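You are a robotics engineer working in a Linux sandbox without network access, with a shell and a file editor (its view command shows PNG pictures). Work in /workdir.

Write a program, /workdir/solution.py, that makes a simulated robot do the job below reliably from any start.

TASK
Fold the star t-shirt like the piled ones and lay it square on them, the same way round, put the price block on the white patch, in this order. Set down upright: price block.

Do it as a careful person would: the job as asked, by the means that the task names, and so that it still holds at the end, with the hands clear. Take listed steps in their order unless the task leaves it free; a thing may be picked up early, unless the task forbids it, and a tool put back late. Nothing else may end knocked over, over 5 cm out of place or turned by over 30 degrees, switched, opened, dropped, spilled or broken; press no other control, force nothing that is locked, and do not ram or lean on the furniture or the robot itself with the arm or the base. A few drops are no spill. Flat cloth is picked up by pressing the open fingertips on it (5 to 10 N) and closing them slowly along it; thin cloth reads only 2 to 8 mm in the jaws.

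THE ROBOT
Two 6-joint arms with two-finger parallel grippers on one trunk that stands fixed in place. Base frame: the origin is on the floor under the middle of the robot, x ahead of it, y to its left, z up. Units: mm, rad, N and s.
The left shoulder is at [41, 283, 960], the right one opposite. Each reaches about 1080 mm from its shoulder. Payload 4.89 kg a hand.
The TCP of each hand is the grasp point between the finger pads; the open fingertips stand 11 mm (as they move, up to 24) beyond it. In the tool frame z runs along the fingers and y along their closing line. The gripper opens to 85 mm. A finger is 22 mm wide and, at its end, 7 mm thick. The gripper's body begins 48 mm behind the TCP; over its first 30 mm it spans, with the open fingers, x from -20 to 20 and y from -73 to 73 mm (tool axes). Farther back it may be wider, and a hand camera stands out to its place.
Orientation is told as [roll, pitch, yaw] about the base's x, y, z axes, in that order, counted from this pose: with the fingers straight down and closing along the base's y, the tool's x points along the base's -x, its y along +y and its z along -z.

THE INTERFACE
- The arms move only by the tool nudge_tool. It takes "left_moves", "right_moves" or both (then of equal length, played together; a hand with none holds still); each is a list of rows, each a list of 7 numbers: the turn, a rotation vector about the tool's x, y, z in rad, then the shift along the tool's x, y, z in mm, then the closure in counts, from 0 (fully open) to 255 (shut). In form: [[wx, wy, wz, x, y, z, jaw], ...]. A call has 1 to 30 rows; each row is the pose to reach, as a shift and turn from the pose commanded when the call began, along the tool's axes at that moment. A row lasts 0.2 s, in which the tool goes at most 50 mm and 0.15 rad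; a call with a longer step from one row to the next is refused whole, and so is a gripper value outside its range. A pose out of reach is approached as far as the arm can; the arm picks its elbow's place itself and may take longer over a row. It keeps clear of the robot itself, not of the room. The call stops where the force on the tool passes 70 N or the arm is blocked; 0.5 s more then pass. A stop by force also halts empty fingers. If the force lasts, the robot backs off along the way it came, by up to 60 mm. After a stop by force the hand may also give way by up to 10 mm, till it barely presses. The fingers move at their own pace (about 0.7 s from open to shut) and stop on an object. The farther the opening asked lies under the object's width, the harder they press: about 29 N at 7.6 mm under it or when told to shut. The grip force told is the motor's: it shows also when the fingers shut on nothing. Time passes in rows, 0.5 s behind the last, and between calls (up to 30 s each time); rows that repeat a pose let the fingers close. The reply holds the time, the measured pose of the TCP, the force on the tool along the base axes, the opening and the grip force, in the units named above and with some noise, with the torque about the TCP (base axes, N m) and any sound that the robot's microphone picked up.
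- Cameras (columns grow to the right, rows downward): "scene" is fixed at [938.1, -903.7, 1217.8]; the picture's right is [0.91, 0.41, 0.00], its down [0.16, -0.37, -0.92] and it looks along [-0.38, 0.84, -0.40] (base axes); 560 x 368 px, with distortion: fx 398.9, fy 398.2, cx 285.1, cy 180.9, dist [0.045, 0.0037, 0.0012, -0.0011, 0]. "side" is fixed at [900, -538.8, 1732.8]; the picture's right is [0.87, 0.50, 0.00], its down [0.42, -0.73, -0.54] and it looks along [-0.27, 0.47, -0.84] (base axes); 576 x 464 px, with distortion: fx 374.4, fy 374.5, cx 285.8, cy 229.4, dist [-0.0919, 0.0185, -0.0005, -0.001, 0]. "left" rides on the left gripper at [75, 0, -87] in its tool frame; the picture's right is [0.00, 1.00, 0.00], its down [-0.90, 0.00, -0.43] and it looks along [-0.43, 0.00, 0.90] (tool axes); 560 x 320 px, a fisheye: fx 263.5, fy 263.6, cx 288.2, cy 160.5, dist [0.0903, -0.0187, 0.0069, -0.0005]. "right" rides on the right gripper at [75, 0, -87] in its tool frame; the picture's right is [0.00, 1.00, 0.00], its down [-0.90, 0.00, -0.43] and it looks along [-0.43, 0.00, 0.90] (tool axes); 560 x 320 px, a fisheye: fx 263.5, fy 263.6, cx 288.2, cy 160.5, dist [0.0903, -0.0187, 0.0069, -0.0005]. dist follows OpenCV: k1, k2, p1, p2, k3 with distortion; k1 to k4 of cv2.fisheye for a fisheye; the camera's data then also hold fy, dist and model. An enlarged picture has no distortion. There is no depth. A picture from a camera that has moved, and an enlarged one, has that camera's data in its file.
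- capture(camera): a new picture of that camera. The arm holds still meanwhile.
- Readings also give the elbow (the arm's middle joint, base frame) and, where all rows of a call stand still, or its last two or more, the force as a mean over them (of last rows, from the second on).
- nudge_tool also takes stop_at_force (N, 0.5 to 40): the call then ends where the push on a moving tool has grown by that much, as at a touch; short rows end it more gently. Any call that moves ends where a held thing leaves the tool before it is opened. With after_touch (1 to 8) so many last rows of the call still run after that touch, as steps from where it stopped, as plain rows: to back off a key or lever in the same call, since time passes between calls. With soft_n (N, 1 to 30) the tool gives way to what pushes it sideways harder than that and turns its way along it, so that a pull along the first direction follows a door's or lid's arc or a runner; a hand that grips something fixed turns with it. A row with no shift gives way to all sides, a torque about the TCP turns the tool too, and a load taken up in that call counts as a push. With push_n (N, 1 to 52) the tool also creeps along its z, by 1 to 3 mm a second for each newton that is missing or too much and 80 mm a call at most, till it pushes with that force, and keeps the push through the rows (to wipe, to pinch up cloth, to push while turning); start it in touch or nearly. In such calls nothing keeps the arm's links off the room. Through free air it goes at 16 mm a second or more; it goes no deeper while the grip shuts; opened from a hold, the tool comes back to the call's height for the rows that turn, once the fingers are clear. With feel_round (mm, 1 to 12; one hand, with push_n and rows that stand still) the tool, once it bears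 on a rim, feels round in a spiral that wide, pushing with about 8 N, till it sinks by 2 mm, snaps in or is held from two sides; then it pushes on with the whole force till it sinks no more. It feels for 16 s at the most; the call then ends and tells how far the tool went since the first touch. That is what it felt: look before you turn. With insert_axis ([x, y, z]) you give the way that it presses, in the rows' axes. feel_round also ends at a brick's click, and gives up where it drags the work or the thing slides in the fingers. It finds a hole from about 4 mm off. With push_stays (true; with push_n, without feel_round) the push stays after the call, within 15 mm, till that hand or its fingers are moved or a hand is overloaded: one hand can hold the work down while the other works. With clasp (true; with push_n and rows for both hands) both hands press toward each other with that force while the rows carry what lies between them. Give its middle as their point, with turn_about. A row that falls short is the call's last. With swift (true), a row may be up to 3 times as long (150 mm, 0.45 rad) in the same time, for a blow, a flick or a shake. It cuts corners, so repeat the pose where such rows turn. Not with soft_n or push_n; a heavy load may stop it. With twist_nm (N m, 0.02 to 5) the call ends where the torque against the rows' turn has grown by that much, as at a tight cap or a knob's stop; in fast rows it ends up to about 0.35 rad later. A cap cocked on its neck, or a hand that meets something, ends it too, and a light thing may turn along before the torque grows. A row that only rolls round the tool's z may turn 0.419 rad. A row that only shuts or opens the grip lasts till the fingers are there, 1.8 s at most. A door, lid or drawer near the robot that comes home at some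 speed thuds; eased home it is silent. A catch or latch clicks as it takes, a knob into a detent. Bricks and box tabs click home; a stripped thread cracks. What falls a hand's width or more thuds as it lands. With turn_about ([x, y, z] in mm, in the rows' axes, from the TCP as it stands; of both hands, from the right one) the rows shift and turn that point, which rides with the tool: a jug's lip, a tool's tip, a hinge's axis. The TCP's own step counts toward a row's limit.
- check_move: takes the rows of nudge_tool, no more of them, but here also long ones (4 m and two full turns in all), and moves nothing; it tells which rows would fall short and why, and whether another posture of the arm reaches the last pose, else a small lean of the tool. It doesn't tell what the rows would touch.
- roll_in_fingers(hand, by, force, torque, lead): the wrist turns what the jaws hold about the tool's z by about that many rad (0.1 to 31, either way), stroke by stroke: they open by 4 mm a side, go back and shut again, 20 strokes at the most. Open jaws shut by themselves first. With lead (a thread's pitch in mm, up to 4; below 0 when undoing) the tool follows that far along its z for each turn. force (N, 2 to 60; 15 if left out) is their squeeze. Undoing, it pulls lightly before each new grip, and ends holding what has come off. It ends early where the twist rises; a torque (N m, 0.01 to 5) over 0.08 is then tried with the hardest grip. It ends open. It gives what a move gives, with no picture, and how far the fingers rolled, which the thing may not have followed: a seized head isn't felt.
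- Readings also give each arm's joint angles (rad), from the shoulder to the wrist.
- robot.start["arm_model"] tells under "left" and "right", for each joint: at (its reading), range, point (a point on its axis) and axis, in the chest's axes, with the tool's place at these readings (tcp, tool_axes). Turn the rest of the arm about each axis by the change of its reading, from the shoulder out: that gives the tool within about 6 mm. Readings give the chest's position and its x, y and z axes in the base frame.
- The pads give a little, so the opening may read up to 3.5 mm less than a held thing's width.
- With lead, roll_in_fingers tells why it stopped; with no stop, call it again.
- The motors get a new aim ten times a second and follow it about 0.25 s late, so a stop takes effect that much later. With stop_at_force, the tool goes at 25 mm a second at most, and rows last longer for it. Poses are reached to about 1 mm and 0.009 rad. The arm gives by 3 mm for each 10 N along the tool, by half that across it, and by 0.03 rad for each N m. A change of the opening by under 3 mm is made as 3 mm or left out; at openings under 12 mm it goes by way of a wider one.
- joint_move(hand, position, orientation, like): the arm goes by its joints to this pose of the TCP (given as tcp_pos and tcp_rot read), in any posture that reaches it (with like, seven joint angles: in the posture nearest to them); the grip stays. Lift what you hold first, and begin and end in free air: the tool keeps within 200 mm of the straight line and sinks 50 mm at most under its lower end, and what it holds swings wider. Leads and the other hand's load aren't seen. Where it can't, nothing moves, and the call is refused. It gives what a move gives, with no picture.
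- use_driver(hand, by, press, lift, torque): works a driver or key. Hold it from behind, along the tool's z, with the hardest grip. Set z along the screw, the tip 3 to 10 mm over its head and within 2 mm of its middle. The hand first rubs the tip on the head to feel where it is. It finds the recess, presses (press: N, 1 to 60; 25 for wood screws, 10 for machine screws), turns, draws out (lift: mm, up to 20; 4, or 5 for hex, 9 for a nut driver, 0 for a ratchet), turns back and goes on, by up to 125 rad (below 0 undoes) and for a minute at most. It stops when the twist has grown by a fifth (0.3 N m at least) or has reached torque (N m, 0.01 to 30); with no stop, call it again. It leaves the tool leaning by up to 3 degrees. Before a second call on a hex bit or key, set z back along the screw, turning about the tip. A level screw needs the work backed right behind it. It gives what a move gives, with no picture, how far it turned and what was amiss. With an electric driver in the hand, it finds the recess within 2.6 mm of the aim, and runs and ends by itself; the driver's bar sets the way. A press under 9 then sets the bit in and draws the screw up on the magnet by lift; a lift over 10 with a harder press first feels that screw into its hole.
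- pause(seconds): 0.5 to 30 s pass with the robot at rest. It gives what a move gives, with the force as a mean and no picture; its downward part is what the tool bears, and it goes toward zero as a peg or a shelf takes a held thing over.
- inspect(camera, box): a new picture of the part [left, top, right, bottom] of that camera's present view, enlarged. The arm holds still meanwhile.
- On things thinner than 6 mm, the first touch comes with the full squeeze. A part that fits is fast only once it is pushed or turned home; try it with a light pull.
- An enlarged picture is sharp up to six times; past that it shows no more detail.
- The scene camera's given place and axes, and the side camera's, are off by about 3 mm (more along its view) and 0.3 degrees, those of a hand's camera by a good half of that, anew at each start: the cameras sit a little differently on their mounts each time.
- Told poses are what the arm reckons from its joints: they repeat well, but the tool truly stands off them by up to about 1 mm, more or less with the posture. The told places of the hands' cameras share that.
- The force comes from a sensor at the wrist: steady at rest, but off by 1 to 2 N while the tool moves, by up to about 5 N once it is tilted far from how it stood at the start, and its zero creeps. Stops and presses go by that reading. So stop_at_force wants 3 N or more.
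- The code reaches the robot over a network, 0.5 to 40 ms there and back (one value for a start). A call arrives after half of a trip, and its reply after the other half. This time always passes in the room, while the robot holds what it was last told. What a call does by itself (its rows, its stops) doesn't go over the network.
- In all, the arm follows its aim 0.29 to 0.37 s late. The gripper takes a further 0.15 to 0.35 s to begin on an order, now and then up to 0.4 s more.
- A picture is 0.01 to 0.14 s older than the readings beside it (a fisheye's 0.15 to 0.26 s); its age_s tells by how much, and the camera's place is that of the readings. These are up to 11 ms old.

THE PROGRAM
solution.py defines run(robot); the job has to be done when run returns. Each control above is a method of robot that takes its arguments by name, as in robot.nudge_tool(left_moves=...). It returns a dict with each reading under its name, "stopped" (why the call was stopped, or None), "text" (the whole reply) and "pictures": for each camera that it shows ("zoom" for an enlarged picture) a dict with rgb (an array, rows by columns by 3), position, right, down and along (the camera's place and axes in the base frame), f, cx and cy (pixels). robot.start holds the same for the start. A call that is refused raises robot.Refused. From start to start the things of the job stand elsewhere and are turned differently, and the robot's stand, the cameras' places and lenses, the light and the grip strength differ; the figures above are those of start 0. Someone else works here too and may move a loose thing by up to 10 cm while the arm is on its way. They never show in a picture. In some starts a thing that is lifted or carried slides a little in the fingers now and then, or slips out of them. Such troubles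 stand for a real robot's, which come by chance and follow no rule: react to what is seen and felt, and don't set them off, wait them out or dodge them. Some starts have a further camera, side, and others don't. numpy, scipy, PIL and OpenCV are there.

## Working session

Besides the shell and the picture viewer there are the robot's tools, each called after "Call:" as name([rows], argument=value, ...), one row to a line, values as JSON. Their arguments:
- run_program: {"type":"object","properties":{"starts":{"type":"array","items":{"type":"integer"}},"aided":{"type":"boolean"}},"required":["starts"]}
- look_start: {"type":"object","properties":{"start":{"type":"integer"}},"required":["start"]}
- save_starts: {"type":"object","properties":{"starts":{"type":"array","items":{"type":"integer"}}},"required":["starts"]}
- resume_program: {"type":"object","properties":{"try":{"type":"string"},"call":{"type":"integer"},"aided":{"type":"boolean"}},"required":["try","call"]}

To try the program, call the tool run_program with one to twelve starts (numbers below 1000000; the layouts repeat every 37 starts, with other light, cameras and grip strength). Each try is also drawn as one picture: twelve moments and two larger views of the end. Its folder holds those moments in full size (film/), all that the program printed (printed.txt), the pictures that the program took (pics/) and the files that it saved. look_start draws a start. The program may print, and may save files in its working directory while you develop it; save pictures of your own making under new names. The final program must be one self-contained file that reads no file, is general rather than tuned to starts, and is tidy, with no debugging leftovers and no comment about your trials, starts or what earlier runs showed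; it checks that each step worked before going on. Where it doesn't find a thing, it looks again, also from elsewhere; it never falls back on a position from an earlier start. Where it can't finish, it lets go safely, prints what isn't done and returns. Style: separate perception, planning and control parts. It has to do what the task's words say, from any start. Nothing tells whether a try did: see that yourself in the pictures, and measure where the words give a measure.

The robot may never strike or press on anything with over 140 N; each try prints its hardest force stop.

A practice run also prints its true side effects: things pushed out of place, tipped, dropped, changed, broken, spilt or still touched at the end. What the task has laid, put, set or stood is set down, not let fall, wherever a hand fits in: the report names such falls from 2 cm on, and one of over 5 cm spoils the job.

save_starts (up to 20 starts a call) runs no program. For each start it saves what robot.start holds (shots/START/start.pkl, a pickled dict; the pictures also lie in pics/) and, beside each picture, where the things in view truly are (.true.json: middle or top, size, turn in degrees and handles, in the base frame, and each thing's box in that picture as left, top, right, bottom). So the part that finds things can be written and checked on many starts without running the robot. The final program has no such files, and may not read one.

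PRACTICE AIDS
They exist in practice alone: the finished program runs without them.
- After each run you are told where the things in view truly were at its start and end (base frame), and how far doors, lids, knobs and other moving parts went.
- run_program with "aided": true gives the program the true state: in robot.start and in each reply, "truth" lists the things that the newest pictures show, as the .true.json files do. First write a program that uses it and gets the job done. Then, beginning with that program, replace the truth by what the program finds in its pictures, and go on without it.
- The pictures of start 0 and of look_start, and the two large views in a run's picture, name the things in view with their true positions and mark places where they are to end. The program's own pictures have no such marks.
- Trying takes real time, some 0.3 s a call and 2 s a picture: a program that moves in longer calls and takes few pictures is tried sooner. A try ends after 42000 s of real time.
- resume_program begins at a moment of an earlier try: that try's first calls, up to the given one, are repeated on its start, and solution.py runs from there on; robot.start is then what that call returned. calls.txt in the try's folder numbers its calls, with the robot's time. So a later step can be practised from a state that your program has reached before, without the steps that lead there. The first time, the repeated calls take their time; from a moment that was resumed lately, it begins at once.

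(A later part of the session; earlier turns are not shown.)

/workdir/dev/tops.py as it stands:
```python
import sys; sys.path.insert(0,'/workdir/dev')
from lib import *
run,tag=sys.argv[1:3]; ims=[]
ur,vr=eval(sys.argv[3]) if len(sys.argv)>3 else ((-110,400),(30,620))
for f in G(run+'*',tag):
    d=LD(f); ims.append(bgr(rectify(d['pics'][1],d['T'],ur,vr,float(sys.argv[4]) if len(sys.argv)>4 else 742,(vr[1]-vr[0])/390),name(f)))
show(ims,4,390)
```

Call:
run_program(starts=[668,712,757,781,825,874,893,938,987,1006,1052,1099], aided=true)

```text
start 668: the program ran to its end; ended at 132 s after 74 calls; force stops 0; side effects: none; picture: runs/011_start668/film.png
truly, at the start (base frame, mm): blue star t-shirt middle [855.0, 419.0, 778.0], its own corners (two of the hem, then the upper outer ends) [[790.0, 395.0, 746.0], [843.0, 414.0, 745.0], [914.0, 341.0, 745.0], [771.0, 475.0, 749.0]], the middle of its top edge [940.0, 446.0, 745.0], 21% lying open; price block middle [713.0, -428.0, 755.0], turned 123.0 degrees; white patch top [654.0, -196.0, 748.0], turned -92.0 degrees; white tub middle [850.0, 414.0, 780.0], turned -70.0 degrees; folded blue t-shirt middle [827.0, -208.0, 779.0], turned -91.0 degrees; black stall board middle [792.0, -202.0, 744.0], turned -92.0 degrees
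truly, at the end (base frame, mm): blue star t-shirt middle [840.0, -189.0, 800.0], its own corners (two of the hem, then the upper outer ends) [[948.0, -127.0, 785.0], [888.0, -263.0, 791.0], [887.0, -230.0, 795.0], [939.0, -155.0, 798.0]], the middle of its top edge [927.0, -208.0, 799.0], 32% lying open; price block middle [713.0, -428.0, 755.0], turned 123.0 degrees; white patch top [654.0, -196.0, 748.0], turned -92.0 degrees; folded blue t-shirt middle [827.0, -211.0, 779.0], turned -93.0 degrees; folded blue t-shirt middle [837.0, -207.0, 758.0], turned -94.0 degrees; black stall board middle [792.0, -202.0, 744.0], turned -92.0 degrees; white tub middle [851.0, 588.0, 780.0], turned -90.0 degrees

start 712: the program ran to its end; ended at 126 s after 71 calls; force stops 0; side effects: none; picture: runs/011_start712/film.png
truly, at the start (base frame, mm): blue star t-shirt middle [674.0, 296.0, 778.0], its own corners (two of the hem, then the upper outer ends) [[607.0, 311.0, 746.0], [662.0, 299.0, 745.0], [681.0, 199.0, 745.0], [634.0, 389.0, 749.0]], the middle of its top edge [760.0, 273.0, 745.0], 21% lying open; price block middle [586.0, -537.0, 755.0], turned 58.0 degrees; white patch top [558.0, -324.0, 748.0], turned -92.0 degrees; white tub middle [667.0, 295.0, 780.0], turned -103.0 degrees; folded blue t-shirt middle [730.0, -335.0, 779.0], turned -91.0 degrees; black stall board middle [695.0, -329.0, 744.0], turned -92.0 degrees; folded blue t-shirt middle [740.0, -332.0, 758.0], turned -93.0 degrees
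truly, at the end (base frame, mm): blue star t-shirt middle [737.0, -326.0, 801.0], its own corners (two of the hem, then the upper outer ends) [[830.0, -221.0, 770.0], [834.0, -446.0, 795.0], [812.0, -351.0, 796.0], [809.0, -294.0, 798.0]], the middle of its top edge [834.0, -321.0, 797.0], 31% lying open; price block middle [586.0, -537.0, 755.0], turned 58.0 degrees; white patch top [558.0, -324.0, 748.0], turned -92.0 degrees; folded blue t-shirt middle [730.0, -335.0, 779.0], turned -91.0 degrees; white tub middle [687.0, 463.0, 780.0], turned -90.0 degrees; folded blue t-shirt middle [740.0, -332.0, 758.0], turned -93.0 degrees; black stall board middle [695.0, -329.0, 744.0], turned -92.0 degrees; grey tub middle [999.0, -420.0, 780.0], turned -90.0 degrees; tea towel middle [1004.0, -437.0, 767.0], its own corners [[980.0, -397.0, 745.0], [1091.0, -402.0, 751.0], [1111.0, -463.0, 824.0], [920.0, -551.0, 752.0]], 23% lying open

start 757: the program ran to its end; ended at 131 s after 71 calls; force stops 0; side effects: none; picture: runs/011_start757/film.png
truly, at the start (base frame, mm): blue star t-shirt middle [829.0, 508.0, 778.0], its own corners (two of the hem, then the upper outer ends) [[760.0, 501.0, 746.0], [816.0, 506.0, 745.0], [866.0, 417.0, 745.0], [762.0, 584.0, 749.0]], the middle of its top edge [918.0, 512.0, 745.0], 21% lying open; price block middle [689.0, -299.0, 755.0], turned 116.0 degrees; white patch top [605.0, -115.0, 748.0], turned -94.0 degrees; folded blue t-shirt middle [777.0, -131.0, 779.0], turned -92.0 degrees; black stall board middle [742.0, -124.0, 744.0], turned -94.0 degrees; folded blue t-shirt middle [787.0, -130.0, 758.0], turned -95.0 degrees; white tub middle [823.0, 504.0, 780.0], turned -84.0 degrees
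truly, at the end (base frame, mm): blue star t-shirt middle [786.0, -123.0, 798.0], its own corners (two of the hem, then the upper outer ends) [[882.0, -25.0, 775.0], [875.0, -218.0, 770.0], [850.0, -206.0, 801.0], [876.0, -95.0, 796.0]], the middle of its top edge [887.0, -115.0, 802.0], 34% lying open; price block middle [689.0, -299.0, 755.0], turned 116.0 degrees; white patch top [605.0, -115.0, 748.0], turned -94.0 degrees; folded blue t-shirt middle [777.0, -131.0, 779.0], turned -92.0 degrees; folded blue t-shirt middle [787.0, -130.0, 758.0], turned -95.0 degrees; black stall board middle [742.0, -124.0, 744.0], turned -94.0 degrees; white tub middle [804.0, 671.0, 780.0], turned -90.0 degrees; grey tub middle [1049.0, -220.0, 780.0], turned -90.0 degrees; tea towel middle [1054.0, -237.0, 767.0], its own corners [[1030.0, -197.0, 745.0], [1141.0, -202.0, 751.0], [1161.0, -263.0, 824.0], [970.0, -351.0, 752.0]], 23% lying open

start 781: the program ran to its end; ended at 123 s after 71 calls; force stops 0; side effects: none; picture: runs/011_start781/film.png
truly, at the start (base frame, mm): blue star t-shirt middle [850.0, 315.0, 778.0], its own corners (two of the hem, then the upper outer ends) [[789.0, 283.0, 746.0], [839.0, 309.0, 745.0], [919.0, 246.0, 745.0], [759.0, 360.0, 749.0]], the middle of its top edge [930.0, 353.0, 745.0], 20% lying open; price block middle [784.0, -497.0, 755.0], turned 84.0 degrees; white patch top [699.0, -272.0, 748.0], turned -89.0 degrees; white tub middle [846.0, 309.0, 780.0], turned -62.0 degrees; black stall board middle [836.0, -268.0, 744.0], turned -89.0 degrees
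truly, at the end (base frame, mm): blue star t-shirt middle [864.0, -270.0, 808.0], its own corners (two of the hem, then the upper outer ends) [[946.0, -229.0, 794.0], [936.0, -339.0, 791.0], [941.0, -277.0, 791.0], [895.0, -309.0, 795.0]], the middle of its top edge [972.0, -243.0, 791.0], 27% lying open; price block middle [784.0, -497.0, 755.0], turned 84.0 degrees; white patch top [699.0, -272.0, 748.0], turned -89.0 degrees; folded blue t-shirt middle [871.0, -272.0, 779.0], turned -87.0 degrees; white tub middle [847.0, 514.0, 780.0], turned -90.0 degrees; folded blue t-shirt middle [882.0, -267.0, 758.0], turned -90.0 degrees; black stall board middle [836.0, -268.0, 744.0], turned -89.0 degrees

start 825: the program ran to its end; ended at 78 s after 41 calls; force stops 0; side effects: fair tee is still touched; picture: runs/011_start825/film.png
truly, at the start (base frame, mm): blue star t-shirt middle [785.0, 418.0, 778.0], its own corners (two of the hem, then the upper outer ends) [[716.0, 420.0, 746.0], [772.0, 418.0, 745.0], [809.0, 323.0, 745.0], [730.0, 502.0, 749.0]], the middle of its top edge [874.0, 409.0, 745.0], 21% lying open; price block middle [631.0, -388.0, 755.0], turned 78.0 degrees; white patch top [562.0, -170.0, 748.0], turned -90.0 degrees; folded blue t-shirt middle [734.0, -175.0, 779.0], turned -89.0 degrees; black stall board middle [699.0, -170.0, 744.0], turned -90.0 degrees; folded blue t-shirt middle [744.0, -171.0, 758.0], turned -91.0 degrees
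truly, at the end (base frame, mm): blue star t-shirt middle [643.0, 157.0, 748.0], its own corners (two of the hem, then the upper outer ends) [[750.0, 301.0, 742.0], [504.0, 331.0, 741.0], [618.0, 101.0, 741.0], [836.0, 15.0, 752.0]], the middle of its top edge [583.0, -18.0, 742.0], 73% lying open; price block middle [631.0, -388.0, 755.0], turned 78.0 degrees; white patch top [562.0, -170.0, 748.0], turned -90.0 degrees; black stall board middle [699.0, -170.0, 744.0], turned -90.0 degrees; folded blue t-shirt middle [734.0, -175.0, 779.0], turned -89.0 degrees; folded blue t-shirt middle [744.0, -171.0, 758.0], turned -91.0 degrees

start 874: the program ran to its end; ended at 126 s after 71 calls; force stops 0; side effects: none; picture: runs/011_start874/film.png
truly, at the start (base frame, mm): blue star t-shirt middle [758.0, 439.0, 778.0], its own corners (two of the hem, then the upper outer ends) [[690.0, 440.0, 746.0], [746.0, 438.0, 745.0], [784.0, 344.0, 745.0], [701.0, 522.0, 749.0]], the middle of its top edge [847.0, 432.0, 745.0], 21% lying open; price block middle [626.0, -395.0, 755.0], turned 108.0 degrees; white patch top [558.0, -173.0, 748.0], turned -91.0 degrees; folded blue t-shirt middle [730.0, -180.0, 779.0], turned -89.0 degrees; folded blue t-shirt middle [740.0, -177.0, 758.0], turned -92.0 degrees; black stall board middle [696.0, -175.0, 744.0], turned -91.0 degrees; white tub middle [752.0, 436.0, 780.0], turned -91.0 degrees
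truly, at the end (base frame, mm): blue star t-shirt middle [731.0, -170.0, 804.0], its own corners (two of the hem, then the upper outer ends) [[822.0, -124.0, 797.0], [842.0, -244.0, 789.0], [806.0, -190.0, 808.0], [787.0, -142.0, 816.0]], the middle of its top edge [833.0, -151.0, 804.0], 31% lying open; price block middle [626.0, -395.0, 755.0], turned 108.0 degrees; white patch top [558.0, -173.0, 748.0], turned -91.0 degrees; folded blue t-shirt middle [730.0, -180.0, 779.0], turned -90.0 degrees; folded blue t-shirt middle [740.0, -177.0, 758.0], turned -92.0 degrees; black stall board middle [696.0, -175.0, 744.0], turned -91.0 degrees; white tub middle [751.0, 612.0, 780.0], turned -90.0 degrees; grey tub middle [999.0, -270.0, 780.0], turned -90.0 degrees; tea towel middle [1004.0, -287.0, 767.0], its own corners [[980.0, -247.0, 745.0], [1091.0, -252.0, 751.0], [1111.0, -313.0, 824.0], [920.0, -401.0, 752.0]], 23% lying open

start 893: the program ran to its end; ended at 58 s after 29 calls; force stops 0; side effects: fair tee is still touched; picture: runs/011_start893/film.png
truly, at the start (base frame, mm): blue star t-shirt middle [823.0, 370.0, 778.0], its own corners (two of the hem, then the upper outer ends) [[756.0, 386.0, 746.0], [811.0, 372.0, 745.0], [828.0, 272.0, 745.0], [785.0, 463.0, 749.0]], the middle of its top edge [908.0, 344.0, 745.0], 21% lying open; price block middle [764.0, -429.0, 755.0], turned 62.0 degrees; white patch top [705.0, -199.0, 748.0], turned -92.0 degrees; folded blue t-shirt middle [877.0, -210.0, 779.0], turned -91.0 degrees; black stall board middle [842.0, -204.0, 744.0], turned -92.0 degrees; folded blue t-shirt middle [887.0, -207.0, 758.0], turned -93.0 degrees
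truly, at the end (base frame, mm): blue star t-shirt middle [984.0, 204.0, 754.0], its own corners (two of the hem, then the upper outer ends) [[872.0, 200.0, 742.0], [981.0, 396.0, 774.0], [1000.0, 397.0, 763.0], [1010.0, -60.0, 756.0]], the middle of its top edge [933.0, 174.0, 746.0], 34% lying open; price block middle [764.0, -429.0, 755.0], turned 62.0 degrees; white patch top [705.0, -199.0, 748.0], turned -92.0 degrees; white tub middle [836.0, 588.0, 780.0], turned -90.0 degrees

start 938: the program ran to its end; ended at 133 s after 71 calls; force stops 0; side effects: none; picture: runs/011_start938/film.png
truly, at the start (base frame, mm): blue star t-shirt middle [830.0, 491.0, 778.0], its own corners (two of the hem, then the upper outer ends) [[764.0, 471.0, 746.0], [818.0, 487.0, 745.0], [884.0, 409.0, 745.0], [750.0, 553.0, 749.0]], the middle of its top edge [916.0, 512.0, 745.0], 21% lying open; price block middle [772.0, -360.0, 755.0], turned 99.0 degrees; white patch top [712.0, -170.0, 748.0], turned -90.0 degrees; folded blue t-shirt middle [884.0, -175.0, 779.0], turned -89.0 degrees; white tub middle [825.0, 486.0, 780.0], turned -73.0 degrees; black stall board middle [849.0, -170.0, 744.0], turned -90.0 degrees; folded blue t-shirt middle [894.0, -171.0, 758.0], turned -91.0 degrees
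truly, at the end (base frame, mm): blue star t-shirt middle [884.0, -169.0, 802.0], its own corners (two of the hem, then the upper outer ends) [[983.0, -114.0, 799.0], [1000.0, -267.0, 791.0], [930.0, -134.0, 809.0], [932.0, -185.0, 797.0]], the middle of its top edge [986.0, -149.0, 801.0], 28% lying open; price block middle [772.0, -360.0, 755.0], turned 99.0 degrees; white patch top [712.0, -170.0, 748.0], turned -90.0 degrees; folded blue t-shirt middle [884.0, -175.0, 779.0], turned -89.0 degrees; white tub middle [841.0, 616.0, 780.0], turned -90.0 degrees; folded blue t-shirt middle [894.0, -171.0, 758.0], turned -91.0 degrees; black stall board middle [849.0, -170.0, 744.0], turned -90.0 degrees

start 987: the program ran to its end; ended at 130 s after 71 calls; force stops 0; side effects: none; picture: runs/011_start987/film.png
truly, at the start (base frame, mm): blue star t-shirt middle [787.0, 305.0, 778.0], its own corners (two of the hem, then the upper outer ends) [[719.0, 316.0, 746.0], [775.0, 307.0, 745.0], [800.0, 208.0, 745.0], [742.0, 395.0, 749.0]], the middle of its top edge [874.0, 286.0, 745.0], 21% lying open; price block middle [764.0, -478.0, 755.0], turned 77.0 degrees; white patch top [654.0, -236.0, 748.0], turned -93.0 degrees; white tub middle [780.0, 303.0, 780.0], turned -99.0 degrees; black stall board middle [792.0, -242.0, 744.0], turned -93.0 degrees; folded blue t-shirt middle [826.0, -248.0, 779.0], turned -91.0 degrees; folded blue t-shirt middle [836.0, -247.0, 758.0], turned -94.0 degrees
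truly, at the end (base frame, mm): blue star t-shirt middle [832.0, -248.0, 800.0], its own corners (two of the hem, then the upper outer ends) [[928.0, -162.0, 795.0], [922.0, -373.0, 758.0], [914.0, -257.0, 800.0], [894.0, -229.0, 798.0]], the middle of its top edge [934.0, -263.0, 795.0], 30% lying open; price block middle [764.0, -478.0, 755.0], turned 77.0 degrees; white patch top [654.0, -236.0, 748.0], turned -93.0 degrees; folded blue t-shirt middle [826.0, -248.0, 779.0], turned -91.0 degrees; white tub middle [784.0, 551.0, 780.0], turned -90.0 degrees; folded blue t-shirt middle [836.0, -247.0, 758.0], turned -94.0 degrees; black stall board middle [792.0, -242.0, 744.0], turned -93.0 degrees; grey tub middle [1099.0, -370.0, 780.0], turned -90.0 degrees; tea towel middle [1104.0, -387.0, 767.0], its own corners [[1080.0, -347.0, 745.0], [1191.0, -352.0, 751.0], [1211.0, -413.0, 824.0], [1020.0, -501.0, 752.0]], 23% lying open

start 1006: the program ran to its end; ended at 139 s after 74 calls; force stops 0; side effects: none; picture: runs/011_start1006/film.png
truly, at the start (base frame, mm): blue star t-shirt middle [743.0, 419.0, 778.0], its own corners (two of the hem, then the upper outer ends) [[674.0, 416.0, 746.0], [730.0, 418.0, 745.0], [774.0, 326.0, 745.0], [682.0, 499.0, 749.0]], the middle of its top edge [832.0, 417.0, 745.0], 21% lying open; price block middle [723.0, -347.0, 755.0], turned 93.0 degrees; white patch top [654.0, -140.0, 748.0], turned -89.0 degrees; folded blue t-shirt middle [826.0, -141.0, 779.0], turned -88.0 degrees; black stall board middle [791.0, -137.0, 744.0], turned -89.0 degrees; white tub middle [737.0, 415.0, 780.0], turned -88.0 degrees; folded blue t-shirt middle [837.0, -136.0, 758.0], turned -90.0 degrees
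truly, at the end (base frame, mm): blue star t-shirt middle [819.0, -142.0, 808.0], its own corners (two of the hem, then the upper outer ends) [[899.0, -181.0, 803.0], [920.0, -151.0, 791.0], [835.0, -101.0, 804.0], [888.0, -206.0, 798.0]], the middle of its top edge [926.0, -132.0, 800.0], 23% lying open; price block middle [723.0, -347.0, 755.0], turned 93.0 degrees; white patch top [654.0, -140.0, 748.0], turned -89.0 degrees; folded blue t-shirt middle [826.0, -141.0, 779.0], turned -87.0 degrees; white tub middle [784.0, 646.0, 780.0], turned -90.0 degrees; folded blue t-shirt middle [837.0, -135.0, 758.0], turned -90.0 degrees; black stall board middle [791.0, -137.0, 744.0], turned -89.0 degrees

start 1052: the program ran to its end; ended at 134 s after 71 calls; force stops 0; side effects: none; picture: runs/011_start1052/film.png
truly, at the start (base frame, mm): blue star t-shirt middle [779.0, 353.0, 778.0], its own corners (two of the hem, then the upper outer ends) [[716.0, 327.0, 746.0], [768.0, 348.0, 745.0], [841.0, 277.0, 745.0], [694.0, 406.0, 749.0]], the middle of its top edge [864.0, 383.0, 745.0], 21% lying open; price block middle [695.0, -414.0, 755.0], turned 97.0 degrees; white patch top [606.0, -222.0, 748.0], turned -85.0 degrees; folded blue t-shirt middle [778.0, -214.0, 779.0], turned -84.0 degrees; black stall board middle [743.0, -212.0, 744.0], turned -85.0 degrees; folded blue t-shirt middle [790.0, -205.0, 758.0], turned -87.0 degrees; white tub middle [775.0, 348.0, 780.0], turned -68.0 degrees
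truly, at the end (base frame, mm): blue star t-shirt middle [789.0, -202.0, 801.0], its own corners (two of the hem, then the upper outer ends) [[852.0, -99.0, 750.0], [881.0, -269.0, 796.0], [847.0, -193.0, 800.0], [884.0, -139.0, 784.0]], the middle of its top edge [897.0, -209.0, 785.0], 30% lying open; price block middle [695.0, -414.0, 755.0], turned 97.0 degrees; white patch top [606.0, -222.0, 748.0], turned -85.0 degrees; folded blue t-shirt middle [778.0, -214.0, 779.0], turned -84.0 degrees; folded blue t-shirt middle [790.0, -205.0, 758.0], turned -87.0 degrees; white tub middle [777.0, 563.0, 780.0], turned -90.0 degrees; black stall board middle [743.0, -212.0, 744.0], turned -85.0 degrees; grey tub middle [1049.0, -320.0, 780.0], turned -90.0 degrees; tea towel middle [1054.0, -337.0, 767.0], its own corners [[1030.0, -297.0, 745.0], [1141.0, -302.0, 751.0], [1161.0, -363.0, 824.0], [970.0, -451.0, 752.0]], 23% lying open

start 1099: the program ran to its end; ended at 98 s after 58 calls; force stops 0; side effects: none; picture: runs/011_start1099/film.png
truly, at the start (base frame, mm): blue star t-shirt middle [858.0, 350.0, 778.0], its own corners (two of the hem, then the upper outer ends) [[795.0, 325.0, 746.0], [847.0, 345.0, 745.0], [919.0, 273.0, 745.0], [774.0, 404.0, 749.0]], the middle of its top edge [943.0, 378.0, 745.0], 21% lying open; price block middle [792.0, -475.0, 755.0], turned 105.0 degrees; white patch top [709.0, -247.0, 748.0], turned -89.0 degrees; white tub middle [854.0, 344.0, 780.0], turned -68.0 degrees
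truly, at the end (base frame, mm): blue star t-shirt middle [778.0, 79.0, 753.0], its own corners (two of the hem, then the upper outer ends) [[811.0, 290.0, 741.0], [713.0, 233.0, 745.0], [822.0, -38.0, 752.0], [727.0, -35.0, 743.0]], the middle of its top edge [753.0, -92.0, 742.0], 41% lying open; price block middle [792.0, -475.0, 755.0], turned 105.0 degrees; white patch top [709.0, -247.0, 748.0], turned -89.0 degrees; black stall board middle [846.0, -245.0, 744.0], turned -89.0 degrees; folded blue t-shirt middle [891.0, -245.0, 758.0], turned -91.0 degrees; folded blue t-shirt middle [881.0, -250.0, 779.0], turned -88.0 degrees; white tub middle [854.0, 538.0, 780.0], turned -90.0 degrees
```

```bash
cd /workdir; for t in diag C strip; do python3 dev/tops.py 011 $t "(-110,390),(110,660)" 745; cp tmp/s.jpg tmp/$t.jpg; done; python3 dev/tops.py 011 piled "(-160,160),(-160,160)" 800; cp tmp/s.jpg tmp/piled.jpg; for s in 668 712 757 781 825 874 893 938 987 1006 1052 1099; do echo == $s; grep -E "^(\{|fit|shoulder|W|hem|strip size|Trouble|target)" runs/011_start$s/log.txt | cut -c1-330; done
```

```text
== 668
{'k': 1.0, 'drag': 1.05, 'span': 30}
target 3 274.07
target 1 440.07
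fit 1.0 0.47 [93.9, 214.2] -133.46 [[-191.9, -88.0], [-395.5, -136.3], [-106.3, -245.2], [-120.4, 229.1], [-14.0, 2.0]]
shoulder [51.1, 307.1] -56
W 366.84
fit 1.0 0.78 [29.9, 125.0] [25.7, 126.7] -95.0 [[-443.0, 164.1], [-432.8, -124.1], [-133.0, 39.6], [-113.4, 240.1], [-33.1, -0.8]] R [-58.1, -81.3]
hem -387.5 [-32.2, 505.3]
W 312.34
strip size 451.05 ang -88.12 edges [[-90.0, 75.0], [-83.0, 81.0], [-76.0, 85.0], [-73.0, 90.0], [-85.0, 91.0]] truth [[-420.6, -10.9], [-436.9, -80.4], [-121.2, 56.3], [-98.0, -28.5], [-26.0, 2.1]] ue 10.0
== 712
{'k': 1.1, 'drag': 1.05, 'span': 44}
target 3 279.78
target 1 442.95
fit 1.0 0.41 [84.2, 224.7] -135.05 [[-159.8, -93.9], [-392.4, -133.0], [-108.0, -247.3], [-112.7, 235.0], [-13.5, 0.3]]
shoulder [44.0, 318.7] -64
W 356.97
fit 1.0 0.62 [21.8, 119.8] [12.1, 137.9] -99.64 [[-444.6, 143.8], [-423.7, -146.8], [-144.5, 25.4], [-124.1, 233.7], [-35.4, -7.8]] R [-56.6, -86.5]
hem -426.65 [-2.8, 542.5]
W 353.43
strip size 444.23 ang -89.79 edges [[-93.0, 76.0], [-80.0, 91.0], [-68.0, 92.0], [-86.0, 94.0], [-91.0, 91.0]] truth [[-443.3, 54.4], [-412.7, -42.7], [-91.3, 54.2], [-126.6, -24.7], [-25.5, 1.9]] ue -6.5
== 757
{'k': 1.2, 'drag': 1.05, 'span': 30}
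target 3 280.75
target 1 439.9
fit 1.0 0.5 [86.6, 212.2] -133.72 [[-185.4, -95.2], [-397.2, -138.6], [-109.6, -246.8], [-113.7, 234.9], [-15.0, 0.0]]
shoulder [44.2, 305.3] -65
W 366.7
fit 1.0 0.65 [24.5, 129.1] [19.3, 131.7] -95.96 [[-441.4, 154.5], [-427.8, -129.6], [-131.0, 32.1], [-103.5, 241.0], [-30.4, -6.7]] R [-52.4, -85.4]
hem -389.34 [-31.0, 512.2]
W 321.09
strip size 436.14 ang -87.52 edges [[-96.0, 78.0], [-90.0, 91.0], [-82.0, 99.0], [-90.0, 104.0], [-106.0, 104.0]] truth [[-422.9, 55.2], [-414.4, -95.3], [-115.8, 50.0], [-97.9, 1.1], [-23.1, -4.1]] ue -23.0
== 781
{'k': 1.0, 'drag': 1.3, 'span': 44}
target 3 268.77
target 1 439.68
fit 0.99 0.51 [93.8, 209.1] -130.92 [[-200.5, -75.5], [-416.4, -111.9], [-106.9, -244.5], [-113.0, 235.8], [-11.9, 3.2]]
shoulder [46.9, 300.0] -51
W 377.6
fit 0.75 0.65 [21.9, 128.4] [24.1, 149.6] -99.81 [[-434.4, 132.0], [-426.6, -124.4], [-129.9, 43.6], [-130.3, 245.5], [-32.7, 9.7]] R [-50.0, -72.4]
hem -433.64 [-0.2, 558.1]
W 368.15
strip size 433.43 ang -89.75 edges [[-84.0, 74.0], [-79.0, 80.0], [-59.0, 83.0], [-73.0, 81.0], [-83.0, 75.0]] truth [[-418.6, 7.4], [-390.8, -41.7], [-74.4, 47.9], [-110.0, -73.9], [-17.6, 11.7]] ue 10.0
== 825
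{'k': 1.1, 'drag': 1.3, 'span': 30}
target 3 253.85
target 1 436.68
fit 0.99 0.45 [104.8, 255.7] -143.65 [[-82.3, -96.2], [-330.9, -177.7], [-105.9, -246.4], [-112.5, 233.9], [-12.7, -3.4]]
shoulder [79.1, 354.8] -60
W 309.28
fit 0.75 0.53 [349.9, 296.7] [12.5, 125.4] -10.01 [[-189.7, 143.5], [-437.2, 130.3], [-284.9, -76.4], [-55.3, -123.2], [-298.7, -199.7]] R [-375.2, -174.6]
hem -402.93 [-49.7, 270.8]
== 874
{'k': 1.2, 'drag': 1.3, 'span': 44}
target 3 242.75
target 1 438.82
fit 0.85 0.5 [96.2, 198.1] -129.71 [[-200.8, -85.2], [-408.9, -116.4], [-107.9, -247.2], [-137.1, 188.7], [-5.2, -4.6]]
shoulder [47.4, 288.0] -58
W 382.19
fit 0.82 0.44 [-8.2, 133.9] [-2.9, 153.6] -106.29 [[-442.8, 128.2], [-424.1, -117.5], [-129.2, 35.4], [-178.8, 223.0], [-29.1, 28.1]] R [-42.7, -53.9]
hem -423.41 [15.4, 553.6]
W 366.4
strip size 440.17 ang -89.63 edges [[-94.0, 76.0], [-88.0, 90.0], [-80.0, 94.0], [-77.0, 93.0], [-94.0, 86.0]] truth [[-431.5, 47.0], [-424.3, -70.1], [-98.4, 60.9], [-144.1, -35.9], [-20.8, -0.6]] ue -23.0
== 893
{'k': 1.0, 'drag': 1.05, 'span': 30}
target 3 241.37
target 1 437.88
fit 0.35 0.39 [201.9, 320.5] -159.55 [[5.3, -85.8], [-165.7, -232.3], [-183.5, -225.7], [-33.2, 206.0], [-42.8, -40.1]]
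shoulder [204.3, 422.7] -53
== 938
{'k': 1.1, 'drag': 1.05, 'span': 44}
target 3 279.53
target 1 441.19
fit 1.0 0.5 [92.0, 230.1] -136.63 [[-139.3, -96.5], [-379.9, -144.4], [-104.6, -246.2], [-114.7, 231.0], [-10.5, 0.5]]
shoulder [54.4, 325.3] -66
W 344.08
fit 1.0 0.73 [20.1, 123.4] [17.8, 124.8] -99.53 [[-441.8, 151.8], [-414.5, -149.8], [-140.3, 16.9], [-108.2, 242.3], [-27.3, -3.7]] R [-53.0, -86.1]
hem -420.21 [-6.3, 539.8]
W 351.17
strip size 443.29 ang -89.73 edges [[-94.0, 77.0], [-81.0, 87.0], [-71.0, 91.0], [-87.0, 94.0], [-93.0, 93.0]] truth [[-438.3, 41.9], [-418.7, -43.2], [-94.2, 53.3], [-107.6, -24.7], [-21.4, 3.9]] ue -6.5
== 987
{'k': 1.2, 'drag': 1.05, 'span': 30}
target 3 261.01
target 1 440.06
fit 1.0 0.5 [97.1, 247.7] -139.88 [[-117.3, -81.9], [-363.8, -154.0], [-104.3, -243.3], [-109.2, 238.1], [-11.9, 4.4]]
shoulder [64.9, 344.9] -53
W 331.07
fit 0.9 0.53 [28.0, 115.8] [24.1, 131.0] -100.67 [[-443.4, 154.6], [-388.2, -149.5], [-162.4, 13.1], [-121.6, 239.6], [-34.3, -2.4]] R [-59.7, -83.5]
hem -415.96 [9.1, 528.4]
W 340.16
strip size 428.09 ang -88.37 edges [[-101.0, 80.0], [-89.0, 89.0], [-73.0, 94.0], [-91.0, 101.0], [-91.0, 101.0]] truth [[-423.2, 52.1], [-368.1, -52.5], [-92.1, 49.7], [-108.0, -16.9], [-14.7, -8.5]] ue -23.0
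== 1006
{'k': 1.0, 'drag': 1.3, 'span': 44}
target 3 264.56
target 1 441.69
fit 0.99 0.66 [89.8, 214.4] -133.15 [[-187.5, -93.3], [-399.5, -128.9], [-106.2, -247.3], [-108.3, 234.5], [-11.9, 0.1]]
shoulder [46.5, 307.1] -59
W 366.89
fit 0.99 0.67 [35.3, 109.8] [29.8, 113.0] -94.61 [[-449.2, 156.1], [-444.5, -126.4], [-140.5, 35.5], [-114.4, 234.3], [-45.4, -12.0]] R [-73.2, -90.5]
hem -395.17 [-28.8, 497.4]
W 305.58
strip size 438.31 ang -86.15 edges [[-84.0, 67.0], [-86.0, 77.0], [-60.0, 86.0], [-79.0, 87.0], [-59.0, 84.0]] truth [[-392.0, -54.7], [-427.5, -16.3], [-114.8, 42.9], [-96.0, -64.6], [-26.2, 4.8]] ue 10.0
== 1052
{'k': 1.1, 'drag': 1.3, 'span': 30}
target 3 265.19
target 1 439.39
fit 0.98 0.51 [90.1, 218.8] -133.77 [[-156.3, -95.9], [-405.8, -120.3], [-110.5, -237.6], [-118.9, 232.2], [-10.6, 3.5]]
shoulder [47.8, 311.9] -55
W 365.82
fit 1.0 0.73 [34.8, 122.8] [34.3, 123.4] -98.18 [[-440.8, 156.1], [-425.7, -152.9], [-132.6, 21.6], [-115.1, 237.2], [-28.5, -6.9]] R [-55.1, -88.5]
hem -436.36 [0.8, 554.4]
W 364.12
strip size 434.72 ang -92.19 edges [[-73.0, 89.0], [-66.0, 88.0], [-64.0, 90.0], [-80.0, 84.0], [-89.0, 89.0]] truth [[-427.2, 26.5], [-419.0, -33.2], [-89.5, 66.5], [-102.8, -56.1], [-9.6, 18.5]] ue -6.5
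== 1099
{'k': 1.2, 'drag': 1.3, 'span': 44}
target 3 253.04
target 1 440.95
fit 1.0 0.69 [96.9, 258.7] -144.49 [[-93.5, -94.6], [-335.5, -173.8], [-109.1, -245.6], [-105.7, 236.0], [-14.6, -4.7]]
shoulder [72.6, 358.1] -58
W 312.68
fit 0.82 0.6 [23.0, 100.4] [15.9, 104.5] -99.52 [[-447.9, 152.0], [-383.2, -149.4], [-187.5, 14.2], [-109.0, 235.2], [-52.2, -18.9]] R [-76.6, -84.8]
hem -407.58 [-5.6, 504.3]
W 315.06
strip size 420.21 ang -88.82 edges [[-94.0, 77.0], [-74.0, 86.0], [-35.0, 95.0], [-86.0, 86.0], [-41.0, 77.0]] truth [[-403.4, 50.2], [-348.4, -49.0], [-75.3, 54.4], [-80.2, -40.5], [-22.7, -15.7]] ue -23.0
```

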